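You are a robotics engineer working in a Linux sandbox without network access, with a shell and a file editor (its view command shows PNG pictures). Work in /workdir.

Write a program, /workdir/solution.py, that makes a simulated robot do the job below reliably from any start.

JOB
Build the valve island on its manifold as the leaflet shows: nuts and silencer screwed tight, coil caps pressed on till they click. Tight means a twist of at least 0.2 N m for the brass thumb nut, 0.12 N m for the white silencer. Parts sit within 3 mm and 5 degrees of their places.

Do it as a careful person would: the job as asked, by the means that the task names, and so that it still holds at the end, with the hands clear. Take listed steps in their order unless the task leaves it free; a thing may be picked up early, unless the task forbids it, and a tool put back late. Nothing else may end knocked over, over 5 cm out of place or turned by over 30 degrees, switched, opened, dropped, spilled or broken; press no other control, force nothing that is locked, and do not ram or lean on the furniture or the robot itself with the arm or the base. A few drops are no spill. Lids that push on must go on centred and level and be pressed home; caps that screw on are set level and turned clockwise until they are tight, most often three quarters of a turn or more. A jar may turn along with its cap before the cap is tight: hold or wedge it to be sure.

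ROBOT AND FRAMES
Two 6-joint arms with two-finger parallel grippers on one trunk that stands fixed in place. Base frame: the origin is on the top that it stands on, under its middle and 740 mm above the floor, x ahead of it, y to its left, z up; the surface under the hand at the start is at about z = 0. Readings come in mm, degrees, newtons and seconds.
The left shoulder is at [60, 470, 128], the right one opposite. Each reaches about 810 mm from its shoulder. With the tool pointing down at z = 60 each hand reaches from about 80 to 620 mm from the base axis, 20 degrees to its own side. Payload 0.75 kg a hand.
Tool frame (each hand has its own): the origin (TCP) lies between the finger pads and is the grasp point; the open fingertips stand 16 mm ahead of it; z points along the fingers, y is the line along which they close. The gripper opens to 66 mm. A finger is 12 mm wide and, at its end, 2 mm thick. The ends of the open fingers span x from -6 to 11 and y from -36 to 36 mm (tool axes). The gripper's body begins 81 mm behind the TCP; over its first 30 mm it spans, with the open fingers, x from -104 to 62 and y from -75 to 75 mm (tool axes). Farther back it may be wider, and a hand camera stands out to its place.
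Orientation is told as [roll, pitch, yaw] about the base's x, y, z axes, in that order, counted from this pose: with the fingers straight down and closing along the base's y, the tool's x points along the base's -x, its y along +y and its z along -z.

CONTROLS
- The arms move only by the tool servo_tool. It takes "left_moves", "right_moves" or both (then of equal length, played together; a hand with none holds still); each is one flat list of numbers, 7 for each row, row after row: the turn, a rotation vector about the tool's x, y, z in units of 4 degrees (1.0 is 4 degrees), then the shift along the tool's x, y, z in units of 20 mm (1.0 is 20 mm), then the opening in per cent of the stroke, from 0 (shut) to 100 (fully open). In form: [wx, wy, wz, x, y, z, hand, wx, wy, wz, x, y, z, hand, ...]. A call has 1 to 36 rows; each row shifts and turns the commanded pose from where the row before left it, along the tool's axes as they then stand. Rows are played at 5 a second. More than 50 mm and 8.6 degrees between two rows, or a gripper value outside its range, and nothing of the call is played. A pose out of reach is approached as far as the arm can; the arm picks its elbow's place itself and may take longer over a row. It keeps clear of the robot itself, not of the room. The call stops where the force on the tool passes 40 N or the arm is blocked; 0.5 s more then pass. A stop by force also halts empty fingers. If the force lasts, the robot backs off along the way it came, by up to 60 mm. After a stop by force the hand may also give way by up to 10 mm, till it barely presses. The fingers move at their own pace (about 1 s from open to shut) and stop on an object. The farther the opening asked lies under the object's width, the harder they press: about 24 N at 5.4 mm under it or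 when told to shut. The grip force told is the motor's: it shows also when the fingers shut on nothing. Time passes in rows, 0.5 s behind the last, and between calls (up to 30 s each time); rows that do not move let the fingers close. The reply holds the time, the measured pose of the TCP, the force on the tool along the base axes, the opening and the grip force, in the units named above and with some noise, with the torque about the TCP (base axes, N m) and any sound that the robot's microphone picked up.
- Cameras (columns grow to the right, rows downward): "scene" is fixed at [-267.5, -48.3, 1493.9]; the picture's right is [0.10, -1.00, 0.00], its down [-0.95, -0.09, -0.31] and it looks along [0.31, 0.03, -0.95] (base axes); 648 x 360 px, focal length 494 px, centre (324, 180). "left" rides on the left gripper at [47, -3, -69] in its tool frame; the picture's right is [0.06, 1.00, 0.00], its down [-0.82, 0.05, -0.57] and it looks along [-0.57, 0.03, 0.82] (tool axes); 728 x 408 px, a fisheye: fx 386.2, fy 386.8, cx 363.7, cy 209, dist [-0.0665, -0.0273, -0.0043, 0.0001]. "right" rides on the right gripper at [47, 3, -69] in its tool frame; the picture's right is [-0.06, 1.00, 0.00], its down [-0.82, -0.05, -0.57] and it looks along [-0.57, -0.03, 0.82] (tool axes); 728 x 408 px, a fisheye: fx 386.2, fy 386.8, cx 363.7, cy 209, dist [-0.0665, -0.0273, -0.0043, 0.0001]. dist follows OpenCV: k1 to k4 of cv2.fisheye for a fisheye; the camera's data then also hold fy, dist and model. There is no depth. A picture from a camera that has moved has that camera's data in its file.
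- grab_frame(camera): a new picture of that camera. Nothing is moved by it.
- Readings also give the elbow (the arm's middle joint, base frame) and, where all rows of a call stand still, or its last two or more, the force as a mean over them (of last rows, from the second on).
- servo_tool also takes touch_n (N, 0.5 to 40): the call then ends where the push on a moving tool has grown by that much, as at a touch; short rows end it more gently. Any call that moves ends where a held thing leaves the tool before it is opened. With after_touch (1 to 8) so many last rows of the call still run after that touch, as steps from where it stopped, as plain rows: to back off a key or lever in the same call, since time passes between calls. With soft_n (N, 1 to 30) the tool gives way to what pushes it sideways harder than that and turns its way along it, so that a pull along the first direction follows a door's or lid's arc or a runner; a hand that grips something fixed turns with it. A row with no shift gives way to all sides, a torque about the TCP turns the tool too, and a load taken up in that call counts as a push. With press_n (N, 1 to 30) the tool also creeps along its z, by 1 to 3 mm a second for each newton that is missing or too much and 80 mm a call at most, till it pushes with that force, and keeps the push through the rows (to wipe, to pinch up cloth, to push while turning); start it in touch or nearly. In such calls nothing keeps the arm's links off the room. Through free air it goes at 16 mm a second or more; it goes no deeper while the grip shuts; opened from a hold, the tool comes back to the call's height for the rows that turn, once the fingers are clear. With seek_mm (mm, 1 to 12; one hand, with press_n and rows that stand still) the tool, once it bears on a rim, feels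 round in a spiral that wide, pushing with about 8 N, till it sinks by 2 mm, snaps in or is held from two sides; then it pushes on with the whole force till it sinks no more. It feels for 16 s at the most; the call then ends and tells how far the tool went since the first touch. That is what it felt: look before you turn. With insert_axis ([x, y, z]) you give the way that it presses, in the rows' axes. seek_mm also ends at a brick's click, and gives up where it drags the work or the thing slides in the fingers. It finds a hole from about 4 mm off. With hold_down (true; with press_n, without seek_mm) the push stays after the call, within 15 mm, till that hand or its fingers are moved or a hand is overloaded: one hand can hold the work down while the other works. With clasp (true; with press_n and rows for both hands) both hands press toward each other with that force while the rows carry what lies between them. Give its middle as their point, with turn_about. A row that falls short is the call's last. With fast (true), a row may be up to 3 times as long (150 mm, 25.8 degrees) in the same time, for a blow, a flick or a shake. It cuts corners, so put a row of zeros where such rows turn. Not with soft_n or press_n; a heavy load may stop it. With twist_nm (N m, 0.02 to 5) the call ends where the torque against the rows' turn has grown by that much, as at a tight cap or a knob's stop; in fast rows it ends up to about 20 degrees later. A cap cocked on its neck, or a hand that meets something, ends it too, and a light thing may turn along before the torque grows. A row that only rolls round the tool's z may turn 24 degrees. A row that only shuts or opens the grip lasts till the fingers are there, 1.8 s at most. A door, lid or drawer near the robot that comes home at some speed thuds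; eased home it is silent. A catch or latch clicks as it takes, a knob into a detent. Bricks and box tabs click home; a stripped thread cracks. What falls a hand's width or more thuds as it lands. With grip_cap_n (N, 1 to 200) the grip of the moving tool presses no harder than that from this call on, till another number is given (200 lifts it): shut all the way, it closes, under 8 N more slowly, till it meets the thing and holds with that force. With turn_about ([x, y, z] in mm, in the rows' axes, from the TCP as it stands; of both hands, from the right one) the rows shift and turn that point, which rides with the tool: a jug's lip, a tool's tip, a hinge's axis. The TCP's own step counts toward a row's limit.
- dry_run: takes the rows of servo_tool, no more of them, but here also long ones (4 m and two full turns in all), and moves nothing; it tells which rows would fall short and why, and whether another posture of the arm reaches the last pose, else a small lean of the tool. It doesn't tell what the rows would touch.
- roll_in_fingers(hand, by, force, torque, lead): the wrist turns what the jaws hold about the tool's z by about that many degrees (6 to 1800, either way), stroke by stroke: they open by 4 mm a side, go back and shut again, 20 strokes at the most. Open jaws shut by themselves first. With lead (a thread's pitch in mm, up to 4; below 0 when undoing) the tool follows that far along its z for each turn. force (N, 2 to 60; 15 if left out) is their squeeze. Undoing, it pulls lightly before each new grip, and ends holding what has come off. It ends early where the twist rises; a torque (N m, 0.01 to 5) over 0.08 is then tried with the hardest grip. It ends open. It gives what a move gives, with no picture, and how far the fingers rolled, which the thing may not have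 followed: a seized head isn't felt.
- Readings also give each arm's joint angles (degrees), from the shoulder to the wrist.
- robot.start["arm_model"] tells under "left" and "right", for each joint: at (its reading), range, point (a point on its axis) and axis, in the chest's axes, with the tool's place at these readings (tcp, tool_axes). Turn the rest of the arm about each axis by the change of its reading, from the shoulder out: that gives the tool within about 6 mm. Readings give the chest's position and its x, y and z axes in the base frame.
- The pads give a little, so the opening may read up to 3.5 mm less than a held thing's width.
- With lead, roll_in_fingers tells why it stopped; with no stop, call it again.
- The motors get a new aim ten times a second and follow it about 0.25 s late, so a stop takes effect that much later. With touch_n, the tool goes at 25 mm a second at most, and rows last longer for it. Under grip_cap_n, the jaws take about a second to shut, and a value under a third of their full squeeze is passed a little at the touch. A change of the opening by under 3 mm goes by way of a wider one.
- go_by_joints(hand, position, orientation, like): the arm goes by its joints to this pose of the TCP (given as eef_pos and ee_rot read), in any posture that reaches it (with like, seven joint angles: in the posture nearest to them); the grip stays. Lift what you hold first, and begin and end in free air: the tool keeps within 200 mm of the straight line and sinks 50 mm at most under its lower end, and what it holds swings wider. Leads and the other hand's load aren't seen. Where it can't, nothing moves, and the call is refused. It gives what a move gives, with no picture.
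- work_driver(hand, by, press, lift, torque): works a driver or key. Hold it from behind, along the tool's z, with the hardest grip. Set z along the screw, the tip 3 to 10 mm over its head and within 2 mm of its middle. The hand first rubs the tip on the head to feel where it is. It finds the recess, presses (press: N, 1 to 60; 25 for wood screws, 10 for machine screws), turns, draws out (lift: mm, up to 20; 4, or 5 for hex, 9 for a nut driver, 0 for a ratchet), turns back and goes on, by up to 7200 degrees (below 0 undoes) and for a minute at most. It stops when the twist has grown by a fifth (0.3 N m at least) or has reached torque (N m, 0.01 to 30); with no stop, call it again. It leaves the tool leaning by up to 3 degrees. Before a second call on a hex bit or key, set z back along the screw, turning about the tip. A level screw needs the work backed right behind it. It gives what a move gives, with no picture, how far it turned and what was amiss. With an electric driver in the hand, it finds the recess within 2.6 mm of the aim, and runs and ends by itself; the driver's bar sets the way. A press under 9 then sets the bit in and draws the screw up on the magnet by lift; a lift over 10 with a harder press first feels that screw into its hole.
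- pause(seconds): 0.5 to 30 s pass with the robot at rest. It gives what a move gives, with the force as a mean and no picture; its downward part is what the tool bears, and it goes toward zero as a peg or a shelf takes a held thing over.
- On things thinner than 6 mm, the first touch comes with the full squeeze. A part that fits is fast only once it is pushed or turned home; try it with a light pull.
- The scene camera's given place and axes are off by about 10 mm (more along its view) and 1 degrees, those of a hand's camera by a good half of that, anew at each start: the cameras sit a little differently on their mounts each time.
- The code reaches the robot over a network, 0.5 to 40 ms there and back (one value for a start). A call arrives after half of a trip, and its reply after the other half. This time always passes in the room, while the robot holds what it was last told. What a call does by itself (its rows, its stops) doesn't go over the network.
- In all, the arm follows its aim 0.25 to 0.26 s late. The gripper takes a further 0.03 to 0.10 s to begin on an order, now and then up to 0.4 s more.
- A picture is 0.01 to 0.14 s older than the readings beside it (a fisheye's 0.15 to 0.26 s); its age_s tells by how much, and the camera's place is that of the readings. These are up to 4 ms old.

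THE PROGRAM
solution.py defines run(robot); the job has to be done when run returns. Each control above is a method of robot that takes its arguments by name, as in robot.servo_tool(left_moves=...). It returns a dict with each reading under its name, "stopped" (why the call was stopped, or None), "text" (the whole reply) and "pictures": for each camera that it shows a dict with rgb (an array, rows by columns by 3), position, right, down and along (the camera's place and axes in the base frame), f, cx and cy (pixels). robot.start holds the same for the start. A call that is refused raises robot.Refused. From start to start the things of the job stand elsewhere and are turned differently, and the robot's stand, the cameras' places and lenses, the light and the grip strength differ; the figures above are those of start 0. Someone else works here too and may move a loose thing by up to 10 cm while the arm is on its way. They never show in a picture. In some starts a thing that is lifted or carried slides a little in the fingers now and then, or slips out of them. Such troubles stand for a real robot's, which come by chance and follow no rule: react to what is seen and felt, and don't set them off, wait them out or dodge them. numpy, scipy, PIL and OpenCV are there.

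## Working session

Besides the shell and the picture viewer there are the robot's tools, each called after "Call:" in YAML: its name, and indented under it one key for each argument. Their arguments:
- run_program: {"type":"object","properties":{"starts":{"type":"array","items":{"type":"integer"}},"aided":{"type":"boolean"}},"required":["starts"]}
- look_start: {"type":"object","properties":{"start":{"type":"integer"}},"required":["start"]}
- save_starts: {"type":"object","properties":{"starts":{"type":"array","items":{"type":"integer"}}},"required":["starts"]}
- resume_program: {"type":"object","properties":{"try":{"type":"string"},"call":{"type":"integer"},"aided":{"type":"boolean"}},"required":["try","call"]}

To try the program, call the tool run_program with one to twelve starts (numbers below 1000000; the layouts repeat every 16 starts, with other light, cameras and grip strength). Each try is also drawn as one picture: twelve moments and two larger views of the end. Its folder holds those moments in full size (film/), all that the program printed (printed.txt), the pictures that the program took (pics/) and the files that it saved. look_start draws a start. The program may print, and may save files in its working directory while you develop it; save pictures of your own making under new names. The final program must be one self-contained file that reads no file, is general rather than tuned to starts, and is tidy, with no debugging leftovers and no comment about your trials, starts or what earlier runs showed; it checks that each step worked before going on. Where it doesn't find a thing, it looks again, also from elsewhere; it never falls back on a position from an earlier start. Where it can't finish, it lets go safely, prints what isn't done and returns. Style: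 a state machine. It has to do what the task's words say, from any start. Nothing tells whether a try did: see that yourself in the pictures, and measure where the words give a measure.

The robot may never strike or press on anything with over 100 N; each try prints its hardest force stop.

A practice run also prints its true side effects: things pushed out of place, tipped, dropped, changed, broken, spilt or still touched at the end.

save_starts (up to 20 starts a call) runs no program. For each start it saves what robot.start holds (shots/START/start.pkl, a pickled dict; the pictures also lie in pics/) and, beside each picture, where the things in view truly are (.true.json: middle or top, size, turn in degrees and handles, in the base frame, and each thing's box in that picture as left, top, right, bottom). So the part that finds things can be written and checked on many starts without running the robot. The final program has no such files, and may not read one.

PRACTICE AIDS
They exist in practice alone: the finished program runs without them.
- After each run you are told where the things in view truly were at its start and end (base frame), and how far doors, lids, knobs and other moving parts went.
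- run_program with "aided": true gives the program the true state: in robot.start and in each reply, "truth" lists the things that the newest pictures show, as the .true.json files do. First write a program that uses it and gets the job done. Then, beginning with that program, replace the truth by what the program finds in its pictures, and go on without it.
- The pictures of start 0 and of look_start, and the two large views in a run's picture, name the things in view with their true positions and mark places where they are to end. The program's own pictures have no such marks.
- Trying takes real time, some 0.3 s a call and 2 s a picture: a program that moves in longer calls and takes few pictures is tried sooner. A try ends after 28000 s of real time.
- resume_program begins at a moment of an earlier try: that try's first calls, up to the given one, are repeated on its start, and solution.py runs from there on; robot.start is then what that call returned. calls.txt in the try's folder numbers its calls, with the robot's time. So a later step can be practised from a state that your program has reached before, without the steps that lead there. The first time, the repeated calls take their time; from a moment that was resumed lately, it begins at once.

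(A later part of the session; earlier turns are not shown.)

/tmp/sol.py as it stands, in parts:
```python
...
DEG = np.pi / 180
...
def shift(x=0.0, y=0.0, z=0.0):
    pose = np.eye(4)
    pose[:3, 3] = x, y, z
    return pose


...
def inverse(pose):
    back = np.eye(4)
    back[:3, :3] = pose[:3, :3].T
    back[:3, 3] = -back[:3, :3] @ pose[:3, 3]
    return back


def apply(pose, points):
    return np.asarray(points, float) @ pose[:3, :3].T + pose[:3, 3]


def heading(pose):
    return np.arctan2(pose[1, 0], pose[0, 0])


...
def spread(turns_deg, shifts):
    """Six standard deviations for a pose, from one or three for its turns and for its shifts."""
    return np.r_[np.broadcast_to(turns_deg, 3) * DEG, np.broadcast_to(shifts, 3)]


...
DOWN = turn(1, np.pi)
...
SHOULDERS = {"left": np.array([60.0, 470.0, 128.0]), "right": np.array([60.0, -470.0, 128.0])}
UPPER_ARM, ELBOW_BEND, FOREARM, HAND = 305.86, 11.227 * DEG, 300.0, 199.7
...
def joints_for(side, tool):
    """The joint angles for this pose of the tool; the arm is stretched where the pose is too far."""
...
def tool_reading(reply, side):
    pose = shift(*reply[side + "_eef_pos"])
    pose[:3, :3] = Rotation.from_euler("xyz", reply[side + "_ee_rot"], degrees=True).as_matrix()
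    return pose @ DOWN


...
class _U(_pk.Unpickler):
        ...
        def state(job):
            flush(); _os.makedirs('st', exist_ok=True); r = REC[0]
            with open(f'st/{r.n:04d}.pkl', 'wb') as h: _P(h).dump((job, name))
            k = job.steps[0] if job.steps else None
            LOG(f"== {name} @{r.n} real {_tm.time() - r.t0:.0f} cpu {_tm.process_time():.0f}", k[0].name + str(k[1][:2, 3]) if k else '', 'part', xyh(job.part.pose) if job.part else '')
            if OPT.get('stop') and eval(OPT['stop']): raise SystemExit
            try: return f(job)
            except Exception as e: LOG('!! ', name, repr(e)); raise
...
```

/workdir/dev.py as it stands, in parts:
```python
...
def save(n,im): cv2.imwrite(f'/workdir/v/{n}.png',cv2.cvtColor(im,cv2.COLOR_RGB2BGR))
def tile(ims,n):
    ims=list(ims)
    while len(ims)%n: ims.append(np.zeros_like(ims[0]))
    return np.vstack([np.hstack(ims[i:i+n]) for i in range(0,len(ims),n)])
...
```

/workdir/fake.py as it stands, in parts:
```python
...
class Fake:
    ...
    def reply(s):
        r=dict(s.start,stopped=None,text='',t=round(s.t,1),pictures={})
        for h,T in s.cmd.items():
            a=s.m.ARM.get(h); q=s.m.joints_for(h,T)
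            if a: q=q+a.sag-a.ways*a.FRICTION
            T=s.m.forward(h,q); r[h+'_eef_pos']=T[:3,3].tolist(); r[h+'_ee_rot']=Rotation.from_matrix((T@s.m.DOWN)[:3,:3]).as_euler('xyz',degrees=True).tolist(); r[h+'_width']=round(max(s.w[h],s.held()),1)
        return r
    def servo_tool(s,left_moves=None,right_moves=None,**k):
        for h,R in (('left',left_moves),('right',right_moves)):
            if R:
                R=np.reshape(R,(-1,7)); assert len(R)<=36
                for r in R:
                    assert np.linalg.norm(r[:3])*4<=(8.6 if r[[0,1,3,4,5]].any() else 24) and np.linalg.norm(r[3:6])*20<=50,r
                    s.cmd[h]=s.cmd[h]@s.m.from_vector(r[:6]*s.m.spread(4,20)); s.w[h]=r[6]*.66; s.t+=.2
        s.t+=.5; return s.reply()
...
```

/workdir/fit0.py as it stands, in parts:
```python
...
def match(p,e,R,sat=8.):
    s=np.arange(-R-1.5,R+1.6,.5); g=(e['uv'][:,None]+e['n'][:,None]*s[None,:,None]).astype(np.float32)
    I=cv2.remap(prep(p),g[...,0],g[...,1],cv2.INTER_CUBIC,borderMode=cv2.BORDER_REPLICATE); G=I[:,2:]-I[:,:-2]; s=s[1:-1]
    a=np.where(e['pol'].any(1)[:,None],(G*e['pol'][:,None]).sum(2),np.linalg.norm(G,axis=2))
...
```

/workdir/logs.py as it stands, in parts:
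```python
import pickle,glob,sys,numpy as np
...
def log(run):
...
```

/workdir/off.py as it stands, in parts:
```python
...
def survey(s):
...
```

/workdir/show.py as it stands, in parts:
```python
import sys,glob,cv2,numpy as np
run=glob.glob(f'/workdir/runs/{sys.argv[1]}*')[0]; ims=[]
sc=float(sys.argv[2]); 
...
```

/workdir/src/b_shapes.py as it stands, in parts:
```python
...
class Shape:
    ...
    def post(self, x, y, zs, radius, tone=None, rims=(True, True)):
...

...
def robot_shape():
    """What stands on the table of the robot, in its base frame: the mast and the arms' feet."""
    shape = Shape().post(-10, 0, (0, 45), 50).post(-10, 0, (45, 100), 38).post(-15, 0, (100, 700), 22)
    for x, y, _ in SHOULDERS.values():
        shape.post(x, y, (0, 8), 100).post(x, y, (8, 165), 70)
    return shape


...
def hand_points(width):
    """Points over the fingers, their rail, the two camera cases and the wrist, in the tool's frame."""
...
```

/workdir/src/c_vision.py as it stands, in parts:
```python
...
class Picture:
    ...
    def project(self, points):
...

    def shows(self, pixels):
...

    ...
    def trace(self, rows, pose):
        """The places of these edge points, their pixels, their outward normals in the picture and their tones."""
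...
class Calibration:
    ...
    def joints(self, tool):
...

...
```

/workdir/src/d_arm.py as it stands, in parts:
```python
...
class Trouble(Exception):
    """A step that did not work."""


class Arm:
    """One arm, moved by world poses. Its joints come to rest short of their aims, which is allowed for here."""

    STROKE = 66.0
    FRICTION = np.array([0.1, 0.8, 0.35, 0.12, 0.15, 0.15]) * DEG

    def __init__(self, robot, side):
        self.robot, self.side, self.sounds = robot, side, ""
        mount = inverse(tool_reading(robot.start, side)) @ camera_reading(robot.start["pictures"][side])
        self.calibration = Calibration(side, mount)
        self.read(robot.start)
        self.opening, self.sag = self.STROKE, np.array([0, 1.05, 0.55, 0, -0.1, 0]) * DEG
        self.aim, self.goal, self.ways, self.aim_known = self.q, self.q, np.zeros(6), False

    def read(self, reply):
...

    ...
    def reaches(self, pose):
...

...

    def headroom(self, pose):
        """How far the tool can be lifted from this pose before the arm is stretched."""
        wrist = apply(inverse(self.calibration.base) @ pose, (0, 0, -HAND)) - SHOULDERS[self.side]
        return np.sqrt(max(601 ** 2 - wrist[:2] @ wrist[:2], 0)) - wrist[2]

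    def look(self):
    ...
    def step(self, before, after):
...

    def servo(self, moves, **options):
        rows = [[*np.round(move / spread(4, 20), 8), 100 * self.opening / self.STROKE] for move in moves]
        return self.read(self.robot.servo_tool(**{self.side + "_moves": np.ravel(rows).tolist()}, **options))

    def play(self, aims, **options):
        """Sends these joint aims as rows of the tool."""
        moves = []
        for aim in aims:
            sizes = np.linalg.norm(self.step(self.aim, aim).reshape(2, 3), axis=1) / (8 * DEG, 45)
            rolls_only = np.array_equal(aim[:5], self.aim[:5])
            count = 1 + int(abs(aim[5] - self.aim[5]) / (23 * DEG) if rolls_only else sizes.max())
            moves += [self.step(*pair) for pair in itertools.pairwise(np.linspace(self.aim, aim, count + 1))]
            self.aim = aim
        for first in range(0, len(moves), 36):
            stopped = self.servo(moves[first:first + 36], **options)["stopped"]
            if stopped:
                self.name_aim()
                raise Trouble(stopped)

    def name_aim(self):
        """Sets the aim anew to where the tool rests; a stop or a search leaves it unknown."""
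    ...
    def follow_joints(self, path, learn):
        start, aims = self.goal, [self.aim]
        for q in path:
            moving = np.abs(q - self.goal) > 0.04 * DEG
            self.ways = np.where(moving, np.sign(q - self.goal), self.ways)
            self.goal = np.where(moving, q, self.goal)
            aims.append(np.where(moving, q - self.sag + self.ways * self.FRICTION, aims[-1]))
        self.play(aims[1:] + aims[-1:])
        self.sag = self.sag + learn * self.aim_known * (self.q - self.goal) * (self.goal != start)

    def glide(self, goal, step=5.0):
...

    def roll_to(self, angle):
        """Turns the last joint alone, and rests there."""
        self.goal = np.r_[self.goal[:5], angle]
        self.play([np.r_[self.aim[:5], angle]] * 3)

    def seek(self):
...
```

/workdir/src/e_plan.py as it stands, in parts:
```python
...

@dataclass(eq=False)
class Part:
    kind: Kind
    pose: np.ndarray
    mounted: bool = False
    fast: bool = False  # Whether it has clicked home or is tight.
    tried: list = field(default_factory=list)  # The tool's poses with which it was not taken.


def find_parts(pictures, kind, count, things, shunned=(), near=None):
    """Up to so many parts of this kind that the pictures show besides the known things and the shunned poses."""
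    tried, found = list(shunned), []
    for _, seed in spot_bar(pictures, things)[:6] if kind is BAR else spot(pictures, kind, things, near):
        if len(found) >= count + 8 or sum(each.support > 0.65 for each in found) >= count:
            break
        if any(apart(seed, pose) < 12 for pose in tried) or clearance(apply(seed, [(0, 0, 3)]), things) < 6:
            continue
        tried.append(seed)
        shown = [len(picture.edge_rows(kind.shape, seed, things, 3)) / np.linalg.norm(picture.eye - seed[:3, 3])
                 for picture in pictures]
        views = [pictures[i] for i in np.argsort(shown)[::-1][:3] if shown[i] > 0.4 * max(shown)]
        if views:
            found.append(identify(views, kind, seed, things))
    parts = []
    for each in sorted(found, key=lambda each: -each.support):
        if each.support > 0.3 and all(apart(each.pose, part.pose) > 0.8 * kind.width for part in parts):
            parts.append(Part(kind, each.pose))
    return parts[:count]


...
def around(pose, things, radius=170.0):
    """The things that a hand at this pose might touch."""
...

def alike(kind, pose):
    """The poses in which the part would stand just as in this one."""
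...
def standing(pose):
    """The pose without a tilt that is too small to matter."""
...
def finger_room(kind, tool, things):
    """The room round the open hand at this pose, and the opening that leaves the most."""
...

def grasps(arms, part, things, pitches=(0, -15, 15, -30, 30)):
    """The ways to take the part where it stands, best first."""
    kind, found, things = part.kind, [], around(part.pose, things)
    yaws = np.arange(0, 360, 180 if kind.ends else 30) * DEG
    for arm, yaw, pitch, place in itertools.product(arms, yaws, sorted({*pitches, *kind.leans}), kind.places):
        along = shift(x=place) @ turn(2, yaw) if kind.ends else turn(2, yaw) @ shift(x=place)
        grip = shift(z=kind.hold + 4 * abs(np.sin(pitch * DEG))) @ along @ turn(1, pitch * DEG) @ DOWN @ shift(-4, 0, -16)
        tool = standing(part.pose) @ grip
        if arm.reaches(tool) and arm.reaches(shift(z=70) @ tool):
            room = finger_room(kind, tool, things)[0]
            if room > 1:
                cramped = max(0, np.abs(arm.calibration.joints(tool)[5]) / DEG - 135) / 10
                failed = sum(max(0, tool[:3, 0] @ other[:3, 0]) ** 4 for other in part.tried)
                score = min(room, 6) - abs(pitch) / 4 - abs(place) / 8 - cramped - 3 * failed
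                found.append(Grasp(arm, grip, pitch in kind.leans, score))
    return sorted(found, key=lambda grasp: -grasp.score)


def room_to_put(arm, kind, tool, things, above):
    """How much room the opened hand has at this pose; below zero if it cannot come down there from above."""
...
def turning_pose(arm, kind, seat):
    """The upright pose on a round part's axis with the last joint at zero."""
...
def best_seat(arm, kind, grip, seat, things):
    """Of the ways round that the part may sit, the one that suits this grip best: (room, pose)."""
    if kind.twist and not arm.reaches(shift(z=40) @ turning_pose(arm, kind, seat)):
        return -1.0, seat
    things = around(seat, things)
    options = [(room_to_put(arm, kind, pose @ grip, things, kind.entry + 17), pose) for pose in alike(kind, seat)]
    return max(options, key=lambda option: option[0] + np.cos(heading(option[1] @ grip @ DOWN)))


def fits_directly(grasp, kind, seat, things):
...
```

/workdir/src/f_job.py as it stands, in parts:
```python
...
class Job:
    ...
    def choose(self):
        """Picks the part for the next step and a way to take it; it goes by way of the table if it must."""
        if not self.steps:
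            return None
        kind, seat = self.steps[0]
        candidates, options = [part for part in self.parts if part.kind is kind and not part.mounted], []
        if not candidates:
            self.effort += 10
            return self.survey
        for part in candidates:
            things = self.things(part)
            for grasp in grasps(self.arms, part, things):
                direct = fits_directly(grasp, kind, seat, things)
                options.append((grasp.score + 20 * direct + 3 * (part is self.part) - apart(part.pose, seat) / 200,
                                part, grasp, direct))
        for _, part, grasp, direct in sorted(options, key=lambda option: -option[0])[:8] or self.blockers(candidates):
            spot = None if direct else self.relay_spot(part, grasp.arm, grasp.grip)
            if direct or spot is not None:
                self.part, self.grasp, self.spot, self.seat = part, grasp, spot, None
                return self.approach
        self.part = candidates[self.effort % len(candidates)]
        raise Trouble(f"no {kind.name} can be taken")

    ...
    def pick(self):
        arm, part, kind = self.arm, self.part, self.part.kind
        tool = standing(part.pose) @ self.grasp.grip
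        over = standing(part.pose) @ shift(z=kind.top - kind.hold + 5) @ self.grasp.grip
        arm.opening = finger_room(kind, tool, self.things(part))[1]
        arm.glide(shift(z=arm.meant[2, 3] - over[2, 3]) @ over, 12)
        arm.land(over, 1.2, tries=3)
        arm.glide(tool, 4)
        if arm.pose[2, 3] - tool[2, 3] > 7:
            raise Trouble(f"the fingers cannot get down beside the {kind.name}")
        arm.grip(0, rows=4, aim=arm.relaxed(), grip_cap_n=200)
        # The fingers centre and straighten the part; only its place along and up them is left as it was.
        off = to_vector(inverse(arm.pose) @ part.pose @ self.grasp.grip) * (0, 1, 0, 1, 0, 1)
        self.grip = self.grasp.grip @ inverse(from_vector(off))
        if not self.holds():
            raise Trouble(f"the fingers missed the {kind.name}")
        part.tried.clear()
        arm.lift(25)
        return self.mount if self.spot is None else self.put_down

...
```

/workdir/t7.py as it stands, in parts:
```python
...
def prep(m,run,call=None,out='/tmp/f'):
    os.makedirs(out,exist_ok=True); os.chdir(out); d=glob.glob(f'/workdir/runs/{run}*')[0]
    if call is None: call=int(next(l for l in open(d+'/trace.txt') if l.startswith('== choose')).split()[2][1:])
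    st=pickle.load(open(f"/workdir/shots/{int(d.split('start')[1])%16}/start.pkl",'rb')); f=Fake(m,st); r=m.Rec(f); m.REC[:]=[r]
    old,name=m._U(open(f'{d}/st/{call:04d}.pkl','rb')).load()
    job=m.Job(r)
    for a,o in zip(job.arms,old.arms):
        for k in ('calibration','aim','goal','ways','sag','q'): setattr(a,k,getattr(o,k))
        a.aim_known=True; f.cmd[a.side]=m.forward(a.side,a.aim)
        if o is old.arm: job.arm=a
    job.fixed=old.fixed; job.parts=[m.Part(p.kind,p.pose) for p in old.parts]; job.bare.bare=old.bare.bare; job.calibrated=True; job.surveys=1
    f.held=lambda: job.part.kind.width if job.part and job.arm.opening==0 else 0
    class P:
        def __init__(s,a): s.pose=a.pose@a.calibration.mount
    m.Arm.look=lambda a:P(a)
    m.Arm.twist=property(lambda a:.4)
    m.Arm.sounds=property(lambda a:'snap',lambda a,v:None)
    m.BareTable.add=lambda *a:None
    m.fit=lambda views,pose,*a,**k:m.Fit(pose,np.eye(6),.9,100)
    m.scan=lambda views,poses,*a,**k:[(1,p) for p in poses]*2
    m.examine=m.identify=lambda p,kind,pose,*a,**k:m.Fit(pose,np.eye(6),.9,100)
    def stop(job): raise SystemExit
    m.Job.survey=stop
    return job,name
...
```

```bash
cd /workdir && cat > st.py <<'E'
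"""st.py RUNPREFIX : one line per mounted part"""
import sys,glob,re
for d in sorted(glob.glob(f'/workdir/runs/{sys.argv[1]}*')):
    print(d.split('/')[-1]); line=''; state=None; best={}
    def flush():
        global line,best
        for k,v in best.items(): line+=f' {v[1]}'
        best={}
    for l in open(d+'/trace.txt'):
        l=re.sub(r' +',' ',l)
        m=re.match(r'== (\w+) @(\d+) real (\d+) cpu \d+ ?([a-z ]*)',l)
        if m:
            flush(); state=m[1]
            if state=='choose':
                if line.strip(): print(line[:int(sys.argv[2]) if len(sys.argv)>2 else 230])
                line=f' @{m[2]} {m[4].split()[-1] if m[4].split() else ""}:'
            else: line+=' '+{'approach':'A','pick':'P','mount':'M','check':'C','put_down':'D'}.get(state,state.upper())
        elif l.startswith('!!'): flush(); line+=' !!'+l.split('(',1)[-1][1:40]
        elif 'grab_' in l: flush()
        elif l.startswith(' fit') and state in('approach','mount','check','put_down'):
            m=re.match(r' fit ([a-z ]+) s([\d.]+) n(\d+) at \[([^]]*)\] tilt ([\d.]+) d \[([^]]*)\]',l); s=float(m[2]); k=m[1]
            if k=='group': continue
            dd=[float(x) for x in m[6].split()]
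            txt=f"{s:.2f}"+(f"(t{m[5]})" if float(m[5])>2.5 and state!='approach' else '')
            if k not in best or best[k][0]<s: best[k]=s,txt
        elif 'seek_mm' in l: line+=' seek'
    flush(); print(line[:230])
E
python3 st.py 017 110 | grep -v SEARCH | awk '{printf "%s |", $0} NR%2==0{print ""}' | cut -c1-230
```

```text
017_start1 | CALIBRATE SURVEY |
 @103 plate: A 0.98 P M 0.97 C 1.00 | @123 plate: A 1.00 P M 0.96 seek 0.98 C 1.00 |
 @146 plate: A 0.95 P D 0.94 | @160 plate: A 0.98 0.95 P M 0.94 C 0.98 |
 @181 plate: A 0.94 P D 0.96 | @199 plate: A 0.99 0.98 P M 0.91 C 0.99 |
 @220 valve: A 0.94 P M 0.86 C 0.91 | @239 valve: A 0.89 P M 0.83 C 0.83 |
 @259 valve: A 0.81 P D 0.78 | @276 valve: A 0.66 0.97 P M 0.76 C 0.83 |
 @295 valve: A 0.65 P D 0.90 | @312 valve: A 0.68 0.94 P M 0.90 C 0.95 |
 @332 bar: A 0.81 P M 0.96 C 0.87 | @359 nut: A 0.91 P D 0.75 |
 @375 nut: A 0.86 0.92 P M 0.89 SCREW !!the fingers missed the brass nut') | RECOVER C 0.70 SCREW !!the fingers |
 @490 nut: A 0.85 P M 0.80 seek 0.81 SCREW !!stopped in row 8 (right hand): the forc RECOVER C 0.78 SCREW !!st | @789 nut: A 0.29 FINISH |
017_start2 | CALIBRATE SURVEY |
 @100 plate: A 0.93 P M 0.96 C 0.98 | @120 plate: A 0.95 P M 0.97 C 0.98 |
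 @137 plate: A 0.94 P M 0.95 C 0.99 | @155 plate: A 0.91 P D 0.92 |
 @170 plate: A 0.94 P M 0.93 C 0.99 | @190 valve: A 0.82 P M 0.96 C 0.92 |
 @210 valve: A 0.84 P M 0.77 C 0.81 | @227 valve: !!no silver valve can be taken') |
 @240 valve: !!no silver valve can be taken') | @291 valve: !!no silver valve can be taken') |
 @304 valve: !!no silver valve can be taken') | @329 valve: !!no silver valve can be taken') |
 @340 valve: !!no silver valve can be taken') | @351 valve: !!no silver valve can be taken') |
 @460 valve: FINISH |017_start5 |
 CALIBRATE SURVEY | @100 plate: A 0.98 P M 0.91 C 0.99 |
 @117 plate: A 0.98 P M 0.91 seek 0.90 C 0.98 | @141 plate: A 0.97 P M 0.91 C 0.99 |
 @159 plate: A 0.94 P M 0.88 seek 0.93 C 0.99 | @179 valve: A 0.91 P M 0.75 seek 0.78 C 0.92 |
 @200 valve: A 0.90 P M 0.74 C 0.79 | @217 valve: A 0.91 P M 0.79 C 0.87 |
 @234 valve: A 0.82 P M 0.87 seek 0.79 C 0.82 | @255 bar: A 0.74 P M 0.94 C 0.96 |
 @277 nut: A 0.93 P D 0.83 | @294 nut: A 0.92 P M 0.87 SCREW C 0.81 |
 @352 nut: A 0.96 0.86 P M 0.82 SCREW !!the fingers missed the brass nut') | RECOVER C 0.84 SCREW !!stopped in  |
 @653 nut: FINISH |017_start6 |
 CALIBRATE SURVEY | @100 plate: A 0.98 P M 0.91 C 0.99 |
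 @122 plate: A 0.97 P M 0.92 C 1.00 | @141 plate: A 0.96 P M 0.91 C 0.99 |
 @159 plate: A 0.99 P M 0.94 C 0.99 | @179 valve: A 0.94 P M 0.86 C 0.86 |
 @199 valve: A 0.87 P M 0.78 C 0.81 | @218 valve: A 0.87 P M 0.82 C 0.83 |
 @236 valve: A 0.92 P M 0.88 seek 0.85 C 0.79 | @258 bar: A 0.96 P M 0.94 C 0.93 |
 @285 nut: A 0.62 P M 0.78 SCREW C 0.86 | @347 nut: A 0.88 P M 0.88 SCREW C 0.85 |
 @408 silencer: A 0.76 P M 0.73 SCREW C 0.78 | @450 coil: A 0.81 P D 0.83 |
 @464 coil: A 0.83 P M 0.79 C 0.63 | @491 coil: A 0.80 P D 0.78 |
 @507 coil: A 0.81 P M 0.71 C 0.65 | @533 coil: A 0.87 P M 0.73(t6.1) seek 0.71 0.70 seek 0.72 0.72 seek 0.72 !!the coil does not go on') |
 RECOVER | @585 coil: A 0.80 P M 0.77 seek 0.69 0.72 C 0.54 |
 @651 coil: A 0.65 | @654 coil: A 0.50 |
```

```bash
cd /workdir && cat > t16.py <<'E'
from logs import *
def seq(run,a,b):
    out=''
    for n,name,kw,r,A in log(run):
        if a<=n<=b and name=='servo_tool':
            h='left' if 'left_moves' in kw else 'right'; T=tool_reading(r,h); q=joints_for(h,T); rows=len(kw[h+'_moves'])//7
            if r[h+'_grasp_force']>5:
                if 'grip_cap_n' in kw: T0=T; out+='\n  '
                else:
                    d=T[:3,:3].T@(T0[:3,3]-T[:3,3]); F=T[:3,:3].T@r[h+'_force']
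                    out+=f"[{q[5]/DEG:.0f} T{-T[:3,2]@r[h+'_ft_torque']:.2f} x{d[0]:.1f} F{F[0]:.0f},{F[1]:.0f} w{r[h+'_width']}] "
    print(run,a,out[-900:])
if __name__=='__main__':
    seq('017_start1',469,489); seq('017_start6',304,346); seq('017_start6',368,407); seq('017_start6',427,449); seq('017_start5',313,351)
E
python3 t16.py
```

```text
017_start1 469 
  [104 T0.16 x1.6 F0,3 w24.7] [107 T0.13 x0.7 F0,5 w24.6] [111 T0.11 x-0.2 F-0,1 w24.9] [113 T0.14 x-0.6 F2,7 w24.4] [116 T0.20 x-0.9 F-3,-2 w24.4] [118 T0.22 x-1.0 F-2,-3 w24.4] [121 T0.27 x-1.3 F-1,1 w24.5] [124 T0.26 x-1.7 F-1,1 w24.4] [127 T0.30 x-2.4 F-1,0 w24.7] [131 T0.18 x-3.1 F4,5 w24.7] [133 T0.26 x-3.6 F4,4 w24.3] [137 T0.23 x-4.3 F4,3 w23.8] [139 T0.28 x-4.8 F7,6 w24.0] [142 T0.30 x-5.5 F9,7 w24.0] [144 T0.34 x-6.0 F6,4 w24.1] 
017_start6 304 
  [104 T0.06 x1.3 F0,-2 w24.6] 
  [104 T0.08 x-0.1 F1,-1 w24.5] 
  [104 T0.08 x-0.5 F0,-2 w24.3] 
  [104 T0.05 x0.1 F1,2 w24.4] 
  [105 T0.02 x-0.2 F-0,-0 w24.6] 
  [105 T0.07 x0.0 F1,1 w24.3] 
  [104 T0.02 x0.2 F1,-1 w24.3] 
  [104 T0.04 x-0.4 F1,0 w24.3] 
  [103 T0.23 x-3.9 F3,4 w24.0] [106 T0.26 x-4.6 F4,5 w24.0] [109 T0.27 x-5.1 F2,2 w24.0] [113 T0.14 x-5.7 F3,2 w23.2] [114 T0.40 x-5.9 F3,3 w23.5] 
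017_start6 368 
  [104 T0.03 x-0.3 F-0,2 w24.8] 
  [105 T0.03 x0.8 F-1,-2 w25.0] 
  [104 T0.03 x0.1 F0,-2 w24.2] 
  [105 T0.02 x0.2 F1,5 w24.2] 
  [104 T0.05 x1.3 F-1,-4 w24.9] 
  [104 T0.03 x0.4 F1,5 w24.4] 
  [105 T-0.01 x1.1 F-0,3 w24.3] 
  [105 T0.03 x0.6 F1,7 w24.8] 
  [104 T0.18 x-6.5 F2,4 w23.5] [104 T0.51 x-6.5 F1,2 w23.4] 
017_start6 427 
  [105 T0.02 x-1.6 F-0,-0 w21.6] 
  [105 T0.05 x0.3 F-0,-0 w21.4] 
  [105 T0.02 x-0.5 F-3,-10 w21.7] 
  [104 T0.03 x-1.9 F1,3 w21.4] 
  [103 T0.35 x5.8 F-2,-3 w21.7] 
017_start5 313 
  [104 T0.01 x-1.5 F1,-4 w24.5] 
  [104 T0.03 x-4.0 F2,-1 w24.4] 
  [104 T0.05 x-3.2 F-0,-2 w24.3] 
  [105 T0.03 x-2.4 F0,-4 w24.2] 
  [105 T0.07 x-2.1 F0,-1 w24.4] 
  [104 T0.03 x-1.6 F-1,-4 w24.8] 
  [105 T-0.02 x-1.8 F0,-1 w24.0] 
  [105 T0.01 x-2.6 F-1,-5 w24.3] 
  [103 T0.35 x-6.0 F2,-1 w24.1] 
```

```bash
cd /workdir && cat > t17.py <<'E'
from off import *
ims=[]
for s in (0,1,2,4,7,9):
    P,M,tr=survey(s); c=np.array([75,-370,10.])
    Q=sorted([p for p in P if p.shows(p.project(c[None]))[0]],key=lambda p:np.linalg.norm(p.eye-c))[:2]
    for p in Q:
        u=p.project(c).astype(int); im=np.pad(p.rgb,((60,60),(60,60),(0,0)))[u[1]:u[1]+120,u[0]:u[0]+120]
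        ims.append(cv2.resize((255*(im/255.)**.8).astype(np.uint8),None,fx=2,fy=2,interpolation=cv2.INTER_CUBIC))
save('a',tile(ims,6))
E
python3 t17.py
```

```text
(no output)
```

View /workdir/v/a.png

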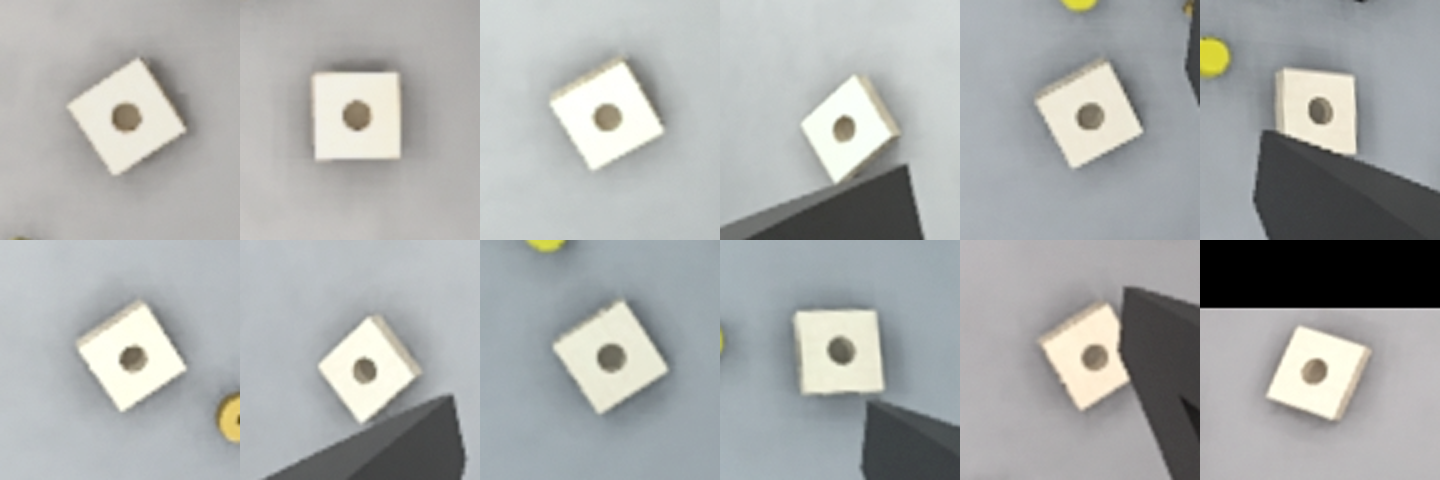

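```bash
cd /workdir && python3 - <<'E'
from logs import *
for run,a,b in (('017_start6',650,684),('017_start2',400,416)):
  for n,name,kw,r,A in log(run):
    if a<=n<=b and name=='servo_tool':
        h='left' if 'left_moves' in kw else 'right'; q=joints_for(h,tool_reading(r,h))
        print(n,h[0],((q-A[h]['aim'])/DEG).round(1),'reach' in r['text'],end=' | ' if n%2 else '\n')
E
```

```text
650 r [ 0.7 -0.4  1.2  0.  -0.1  0.8] False
652 r [ 0.7 -0.3  1.1  0.  -0.   0.8] False
653 r [-0.4 -6.  -4.2 -0.6  9.8  2.5] True | 655 r [ 0.3 -2.8 -4.7 -0.1  8.4  2.4] False | 656 r [ 0.2 -2.1 -5.1 -0.   8.   2.2] False
658 r [ 0.1 -2.1 -5.1  0.   8.1  2.2] False
659 r [-0.1 -1.8 -7.1  0.2  8.7  2.8] False | 661 r [-0.3 -1.8 -5.8  0.2  8.4  2.3] False | 662 r [ -0.3 -11.8 -10.7   0.   21.9   5.8] True
663 r [ -0.3 -17.4 -13.8   0.1  30.4   7.9] True | 664 r [ -0.7 -17.8 -13.7   0.1  30.8   7.5] False
665 r [ -0.9 -22.2 -15.1  -0.6  36.2   9.1] True | 666 r [ -0.8 -22.1 -15.   -0.6  36.2   9.1] False
667 r [ -0.7 -13.6 -17.4   0.5  31.3   7.7] False | 668 r [ -1.3  -0.9 -22.8   2.7  23.1   6.6] False
669 r [-11.2  -8.2 -20.3   0.9  27.2  -9.9] False | 671 r [-11.2  -8.2 -20.3   0.8  27.2  -9.9] False | 672 r [  3.   -6.6 -19.6   2.1  27.7   4.3] False
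674 r [  2.9  -6.6 -19.7   2.2  27.7   4.3] False
675 r [ -1.1 -10.2 -20.1   1.5  29.2   7.2] False | 677 r [ -1.2 -10.2 -20.1   1.5  29.3   7.1] False | 678 r [-14.2 -15.2 -18.9   2.2  32.8 -14.1] False
680 r [-14.1 -15.3 -19.    2.2  32.8 -14.1] False
681 r [  3.8 -10.5 -18.3   2.6  30.6   4.1] False | 683 r [  3.7 -10.6 -18.4   2.6  30.6   4.1] False | 684 r [ -0.8 -13.7 -18.9   0.8  32.2   7.3] False
400 l [-0.5  0.8 -0.5 -0.   0.1 -0.3] False
402 l [-0.4  0.7 -0.5 -0.   0.4 -0.5] False
403 l [-1.2 -2.2 -3.1  1.   5.7 -1.8] True | 404 l [-1.2 -7.2 -6.5  1.  14.5 -1.8] True
405 l [-1.1 -7.1 -6.3  1.2 14.2 -2. ] False | 406 l [-1.8 -3.3 -6.9  1.1 12.1 -2.2] False
407 l [-2.  -1.6 -7.6  0.8 10.8 -1.8] False | 408 l [-3.3 -2.3 -7.   1.2 10.3 -3.5] False
410 l [-3.3 -2.4 -7.   1.2 10.2 -3.5] False
411 l [ 0.7 -2.3 -7.2  0.3 10.8  0.8] False | 413 l [ 0.7 -2.4 -7.1  0.3 10.7  0.8] False | 414 l [-1.8 -3.5 -6.7  0.9 11.7 -2.2] False
416 l [-1.7 -3.1 -7.6  0.8 11.8 -1.5] False
```

```bash
cd /workdir && cp -r src src_017 && python3 - <<'E'
def edit(p,*pairs):
    s=open(p).read()
    for a,b in pairs:
        assert s.count(a)==1,(p,a,s.count(a)); s=s.replace(a,b)
    open(p,'w').write(s)
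edit('src/b_shapes.py',
('''    """What stands on the table of the robot, in its base frame: the mast and the arms' feet."""''',
 '''    """The mast, and the room that the robot keeps free round the arms' feet, in its base frame."""'''),
("shape.post(x, y, (0, 8), 100).post(x, y, (8, 165), 70)","shape.post(x, y, (0, 92), 100).post(x, y, (92, 170), 55)"))
edit('src/d_arm.py',
('''    """A step that did not work."""
''','''    """A step that did not work."""


class Seated(Trouble):
    """The twist has risen while a part was turned."""
'''),
('''    def headroom(self, pose):
        """How far the tool can be lifted from this pose before the arm is stretched."""
        wrist = apply(inverse(self.calibration.base) @ pose, (0, 0, -HAND)) - SHOULDERS[self.side]
        return np.sqrt(max(601 ** 2 - wrist[:2] @ wrist[:2], 0)) - wrist[2]
''','''    def wrist(self, pose):
        """The way from the shoulder to the wrist with the tool at this pose."""
        return apply(pose, (0, 0, -HAND)) - self.shoulder

    def headroom(self, pose):
        """How far the tool can be lifted from this pose before the arm is stretched."""
        wrist = self.wrist(pose)
        return np.sqrt(max(601 ** 2 - wrist[:2] @ wrist[:2], 0)) - wrist[2]

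    def admits(self, pose, opening):
        """Whether the robot lets the tool come down on this pose; near the arm's foot it is asked."""
        outward = (pose[:3, 3] - self.shoulder) * (1, 1, 0)
        if np.linalg.norm(outward) > 280:
            return True
        pose = shift(*-2 * outward / np.linalg.norm(outward)) @ pose
        aims = [self.calibration.joints(shift(z=height) @ pose) - self.sag for height in (120, 60, 30, 0)]
        moves = [self.step(*pair) for pair in itertools.pairwise([*np.linspace(self.aim, aims[0], 9), *aims[1:]])]
        return f" {len(moves)} (" not in self.robot.dry_run(**self.rows(moves, opening))["text"]
'''),
('''    def servo(self, moves, **options):
        rows = [[*np.round(move / spread(4, 20), 8), 100 * self.opening / self.STROKE] for move in moves]
        return self.read(self.robot.servo_tool(**{self.side + "_moves": np.ravel(rows).tolist()}, **options))
''','''    def rows(self, moves, opening):
        rows = [[*np.round(move / spread(4, 20), 8), 100 * opening / self.STROKE] for move in moves]
        return {self.side + "_moves": np.ravel(rows).tolist()}

    def servo(self, moves, **options):
        return self.read(self.robot.servo_tool(**self.rows(moves, self.opening), **options))
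'''),
('''            stopped = self.servo(moves[first:first + 36], **options)["stopped"]
            if stopped:
                self.name_aim()
                raise Trouble(stopped)
''','''            reply = self.servo(moves[first:first + 36], **options)
            stopped = reply["stopped"] or "out of reach" in reply["text"] and f"the {self.side} arm fell short"
            if stopped:
                self.name_aim()
                raise Seated() if "torque grew" in stopped else Trouble(stopped)
'''),
('''        self.sag = self.sag + learn * self.aim_known * (self.q - self.goal) * (self.goal != start)
''','''        if learn and np.abs(self.q - self.goal).max() > 4 * DEG:
            self.name_aim()
            raise Trouble(f"the {self.side} arm is not where it was sent")
        lesson = learn * self.aim_known * (self.q - self.goal) * (self.goal != start)
        self.sag = np.clip(self.sag + lesson, self.SAG - 1.5 * DEG, self.SAG + 1.5 * DEG)
'''),
('''    FRICTION = np.array([0.1, 0.8, 0.35, 0.12, 0.15, 0.15]) * DEG
''','''    FRICTION = np.array([0.1, 0.8, 0.35, 0.12, 0.15, 0.15]) * DEG
    SAG = np.array([0, 1.05, 0.55, 0, -0.1, 0]) * DEG
'''),
("self.STROKE, np.array([0, 1.05, 0.55, 0, -0.1, 0]) * DEG","self.STROKE, self.SAG"),
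('''    def roll_to(self, angle):
        """Turns the last joint alone, and rests there."""
        self.goal = np.r_[self.goal[:5], angle]
        self.play([np.r_[self.aim[:5], angle]] * 3)
''','''    def roll_to(self, angle, step=22 * DEG, **options):
        """Turns the last joint alone, by step a row, and rests there."""
        angles = np.linspace(self.aim[5], angle, 2 + int(abs(angle - self.aim[5]) / step))
        self.goal = np.r_[self.goal[:5], angle]
        self.play([np.r_[self.aim[:5], each] for each in (*angles[1:], angle, angle)], **options)
'''))
edit('src/e_plan.py',
('''def find_parts(pictures, kind, count, things, shunned=(), near=None):
    """Up to so many parts of this kind that the pictures show besides the known things and the shunned poses."""''',
'''def find_parts(pictures, kind, count, things, least, shunned=(), near=None):
    """Up to so many parts of this kind with at least that support, besides the known things and the shunned poses."""'''),
("if each.support > 0.3 and all(","if each.support > least and all("),
('''    tried: list''','''    confirmed: bool = False  # Whether it has just been seen from several sides.
    tried: list'''),
('''def grasps(arms, part, things, pitches=(0, -15, 15, -30, 30)):''','''def taking_pose(part, grip):
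    """The tool's pose for this grip, lifted where an open finger would else be in the table."""
    tool = standing(part.pose) @ grip
    return shift(z=max(0, -apply(tool, hand_points(part.kind.width + 10))[:, 2].min())) @ tool


def grasps(arms, part, things, pitches=(0, -15, 15, -30, 30, -45, 45, -60, 60)):'''),
('''        tool = standing(part.pose) @ grip
        if arm.reaches(tool) and arm.reaches(shift(z=70) @ tool):
            room = finger_room(kind, tool, things)[0]
            if room > 1:
                cramped = max(0, np.abs(arm.calibration.joints(tool)[5]) / DEG - 135) / 10
''','''        tool = taking_pose(part, grip)
        if arm.headroom(tool) > 50 and arm.reaches(tool) and arm.reaches(shift(z=50) @ tool):
            points = apply(tool, hand_points(kind.width))
            room = finger_room(kind, tool, things)[0]
            if room > 1 and points[np.linalg.norm(points - tool[:3, 3], axis=1) > 60, 2].min() > 10:
                cramped = (max(0, np.abs(arm.calibration.joints(tool)[5]) / DEG - 135) / 10
                           + max(0, np.linalg.norm(arm.wrist(tool)) - 565) / 6)
'''),
('''    if kind.twist and not arm.reaches(shift(z=40) @ turning_pose(arm, kind, seat)):
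        return -1.0, seat
    things = around(seat, things)
    options = [(room_to_put(arm, kind, pose @ grip, things, kind.entry + 17), pose) for pose in alike(kind, seat)]
    return max(options, key=lambda option: option[0] + np.cos(heading(option[1] @ grip @ DOWN)))
''','''    if kind.twist and not arm.reaches(shift(z=40) @ turning_pose(arm, kind, seat)):
        return -1.0, seat
    things = around(seat, things)
    options = [(room_to_put(arm, kind, pose @ grip, things, kind.entry + 17), pose) for pose in alike(kind, seat)
               if np.linalg.norm(arm.wrist(shift(z=kind.entry) @ pose @ grip)) < SUPPLE_REACH]
    return max(options, key=lambda option: option[0] + np.cos(heading(option[1] @ grip @ DOWN)), default=(-1.0, seat))
'''),
('''@dataclass(eq=False)
class Part:''','''SUPPLE_REACH = 586.0  # With the wrist farther from the shoulder, the arm is too stiff and sticky to fit a part.


@dataclass(eq=False)
class Part:'''))
E
grep -n "find_parts" src/*.py devtail.py t7.py; cat t7.py fake.py
```

```text
src/e_plan.py:19:def find_parts(pictures, kind, count, things, least, shunned=(), near=None):
src/f_job.py:170:            self.parts += find_parts(pictures, kind, count, self.things(), self.shunned[kind]) if count else []
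src/f_job.py:423:        again = [Part(part.kind, found.pose)] if found.support > 0.55 else find_parts(
devtail.py:78:_fp = find_parts
devtail.py:79:def find_parts(*a, **k):
# offline logic test from a saved state with ideal vision
from fake import *
import time,glob
def prep(m,run,call=None,out='/tmp/f'):
    os.makedirs(out,exist_ok=True); os.chdir(out); d=glob.glob(f'/workdir/runs/{run}*')[0]
    if call is None: call=int(next(l for l in open(d+'/trace.txt') if l.startswith('== choose')).split()[2][1:])
    st=pickle.load(open(f"/workdir/shots/{int(d.split('start')[1])%16}/start.pkl",'rb')); f=Fake(m,st); r=m.Rec(f); m.REC[:]=[r]
    old,name=m._U(open(f'{d}/st/{call:04d}.pkl','rb')).load()
    job=m.Job(r)
    for a,o in zip(job.arms,old.arms):
        for k in ('calibration','aim','goal','ways','sag','q'): setattr(a,k,getattr(o,k))
        a.aim_known=True; f.cmd[a.side]=m.forward(a.side,a.aim)
        if o is old.arm: job.arm=a
    job.fixed=old.fixed; job.parts=[m.Part(p.kind,p.pose) for p in old.parts]; job.bare.bare=old.bare.bare; job.calibrated=True; job.surveys=1
    f.held=lambda: job.part.kind.width if job.part and job.arm.opening==0 else 0
    class P:
        def __init__(s,a): s.pose=a.pose@a.calibration.mount
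    m.Arm.look=lambda a:P(a)
    m.Arm.twist=property(lambda a:.4)
    m.Arm.sounds=property(lambda a:'snap',lambda a,v:None)
    m.BareTable.add=lambda *a:None
    m.fit=lambda views,pose,*a,**k:m.Fit(pose,np.eye(6),.9,100)
    m.scan=lambda views,poses,*a,**k:[(1,p) for p in poses]*2
    m.examine=m.identify=lambda p,kind,pose,*a,**k:m.Fit(pose,np.eye(6),.9,100)
    def stop(job): raise SystemExit
    m.Job.survey=stop
    return job,name
if __name__=='__main__':
  for run in sys.argv[1:]:
    m=load(); job,name=prep(m,run); t=time.time()
    try: job.run(job.choose)
    except SystemExit: pass
    L=open('trace.txt').read().split('\n'); out=''
    for l in L:
        if l.startswith(('== mo','== pu','== se')): out+={'mo':'M','pu':'r','se':'S'}[l[3:5]]
        if l.startswith('!!'): out+=l[:70]
    print(run,out,'left',len(job.steps),'sim',round(m.REC[0].r.t),'calls',m.REC[0].n,'cpu',round(time.time()-t))
"""kinematic stand-in robot with ideal vision, for logic tests"""
import sys,os,pickle,copy,numpy as np
from scipy.spatial.transform import Rotation
np.set_printoptions(precision=2,suppress=True,linewidth=200)
def load(opt={}):
    import build
    G={'__name__':'sol'}; src=build.source()+f"\n\nOPT = {opt!r}\n"+open('/workdir/devtail.py').read()
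    open('/tmp/sol.py','w').write(src); import types; m=types.ModuleType('sol'); sys.modules['sol']=m; exec(compile(src,'/tmp/sol.py','exec'),m.__dict__); return m
class Fake:
    class Refused(Exception): pass
    def __init__(s,m,start):
        s.m=m; s.start=start; s.cmd={h:m.tool_reading(start,h) for h in m.SHOULDERS}; s.w={h:66. for h in s.cmd}; s.t=0; s.held=lambda:0
    def reply(s):
        r=dict(s.start,stopped=None,text='',t=round(s.t,1),pictures={})
        for h,T in s.cmd.items():
            a=s.m.ARM.get(h); q=s.m.joints_for(h,T)
            if a: q=q+a.sag-a.ways*a.FRICTION
            T=s.m.forward(h,q); r[h+'_eef_pos']=T[:3,3].tolist(); r[h+'_ee_rot']=Rotation.from_matrix((T@s.m.DOWN)[:3,:3]).as_euler('xyz',degrees=True).tolist(); r[h+'_width']=round(max(s.w[h],s.held()),1)
        return r
    def servo_tool(s,left_moves=None,right_moves=None,**k):
        for h,R in (('left',left_moves),('right',right_moves)):
            if R:
                R=np.reshape(R,(-1,7)); assert len(R)<=36
                for r in R:
                    assert np.linalg.norm(r[:3])*4<=(8.6 if r[[0,1,3,4,5]].any() else 24) and np.linalg.norm(r[3:6])*20<=50,r
                    s.cmd[h]=s.cmd[h]@s.m.from_vector(r[:6]*s.m.spread(4,20)); s.w[h]=r[6]*.66; s.t+=.2
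        s.t+=.5; return s.reply()
    def go_by_joints(s,hand,position,orientation,like=None):
        s.cmd[hand]=s.m.tool_reading({hand+'_eef_pos':position,hand+'_ee_rot':orientation},hand); return s.reply()
    def grab_frame(s,camera): return dict(text='',pictures={camera:s.start['pictures'][camera]})
```

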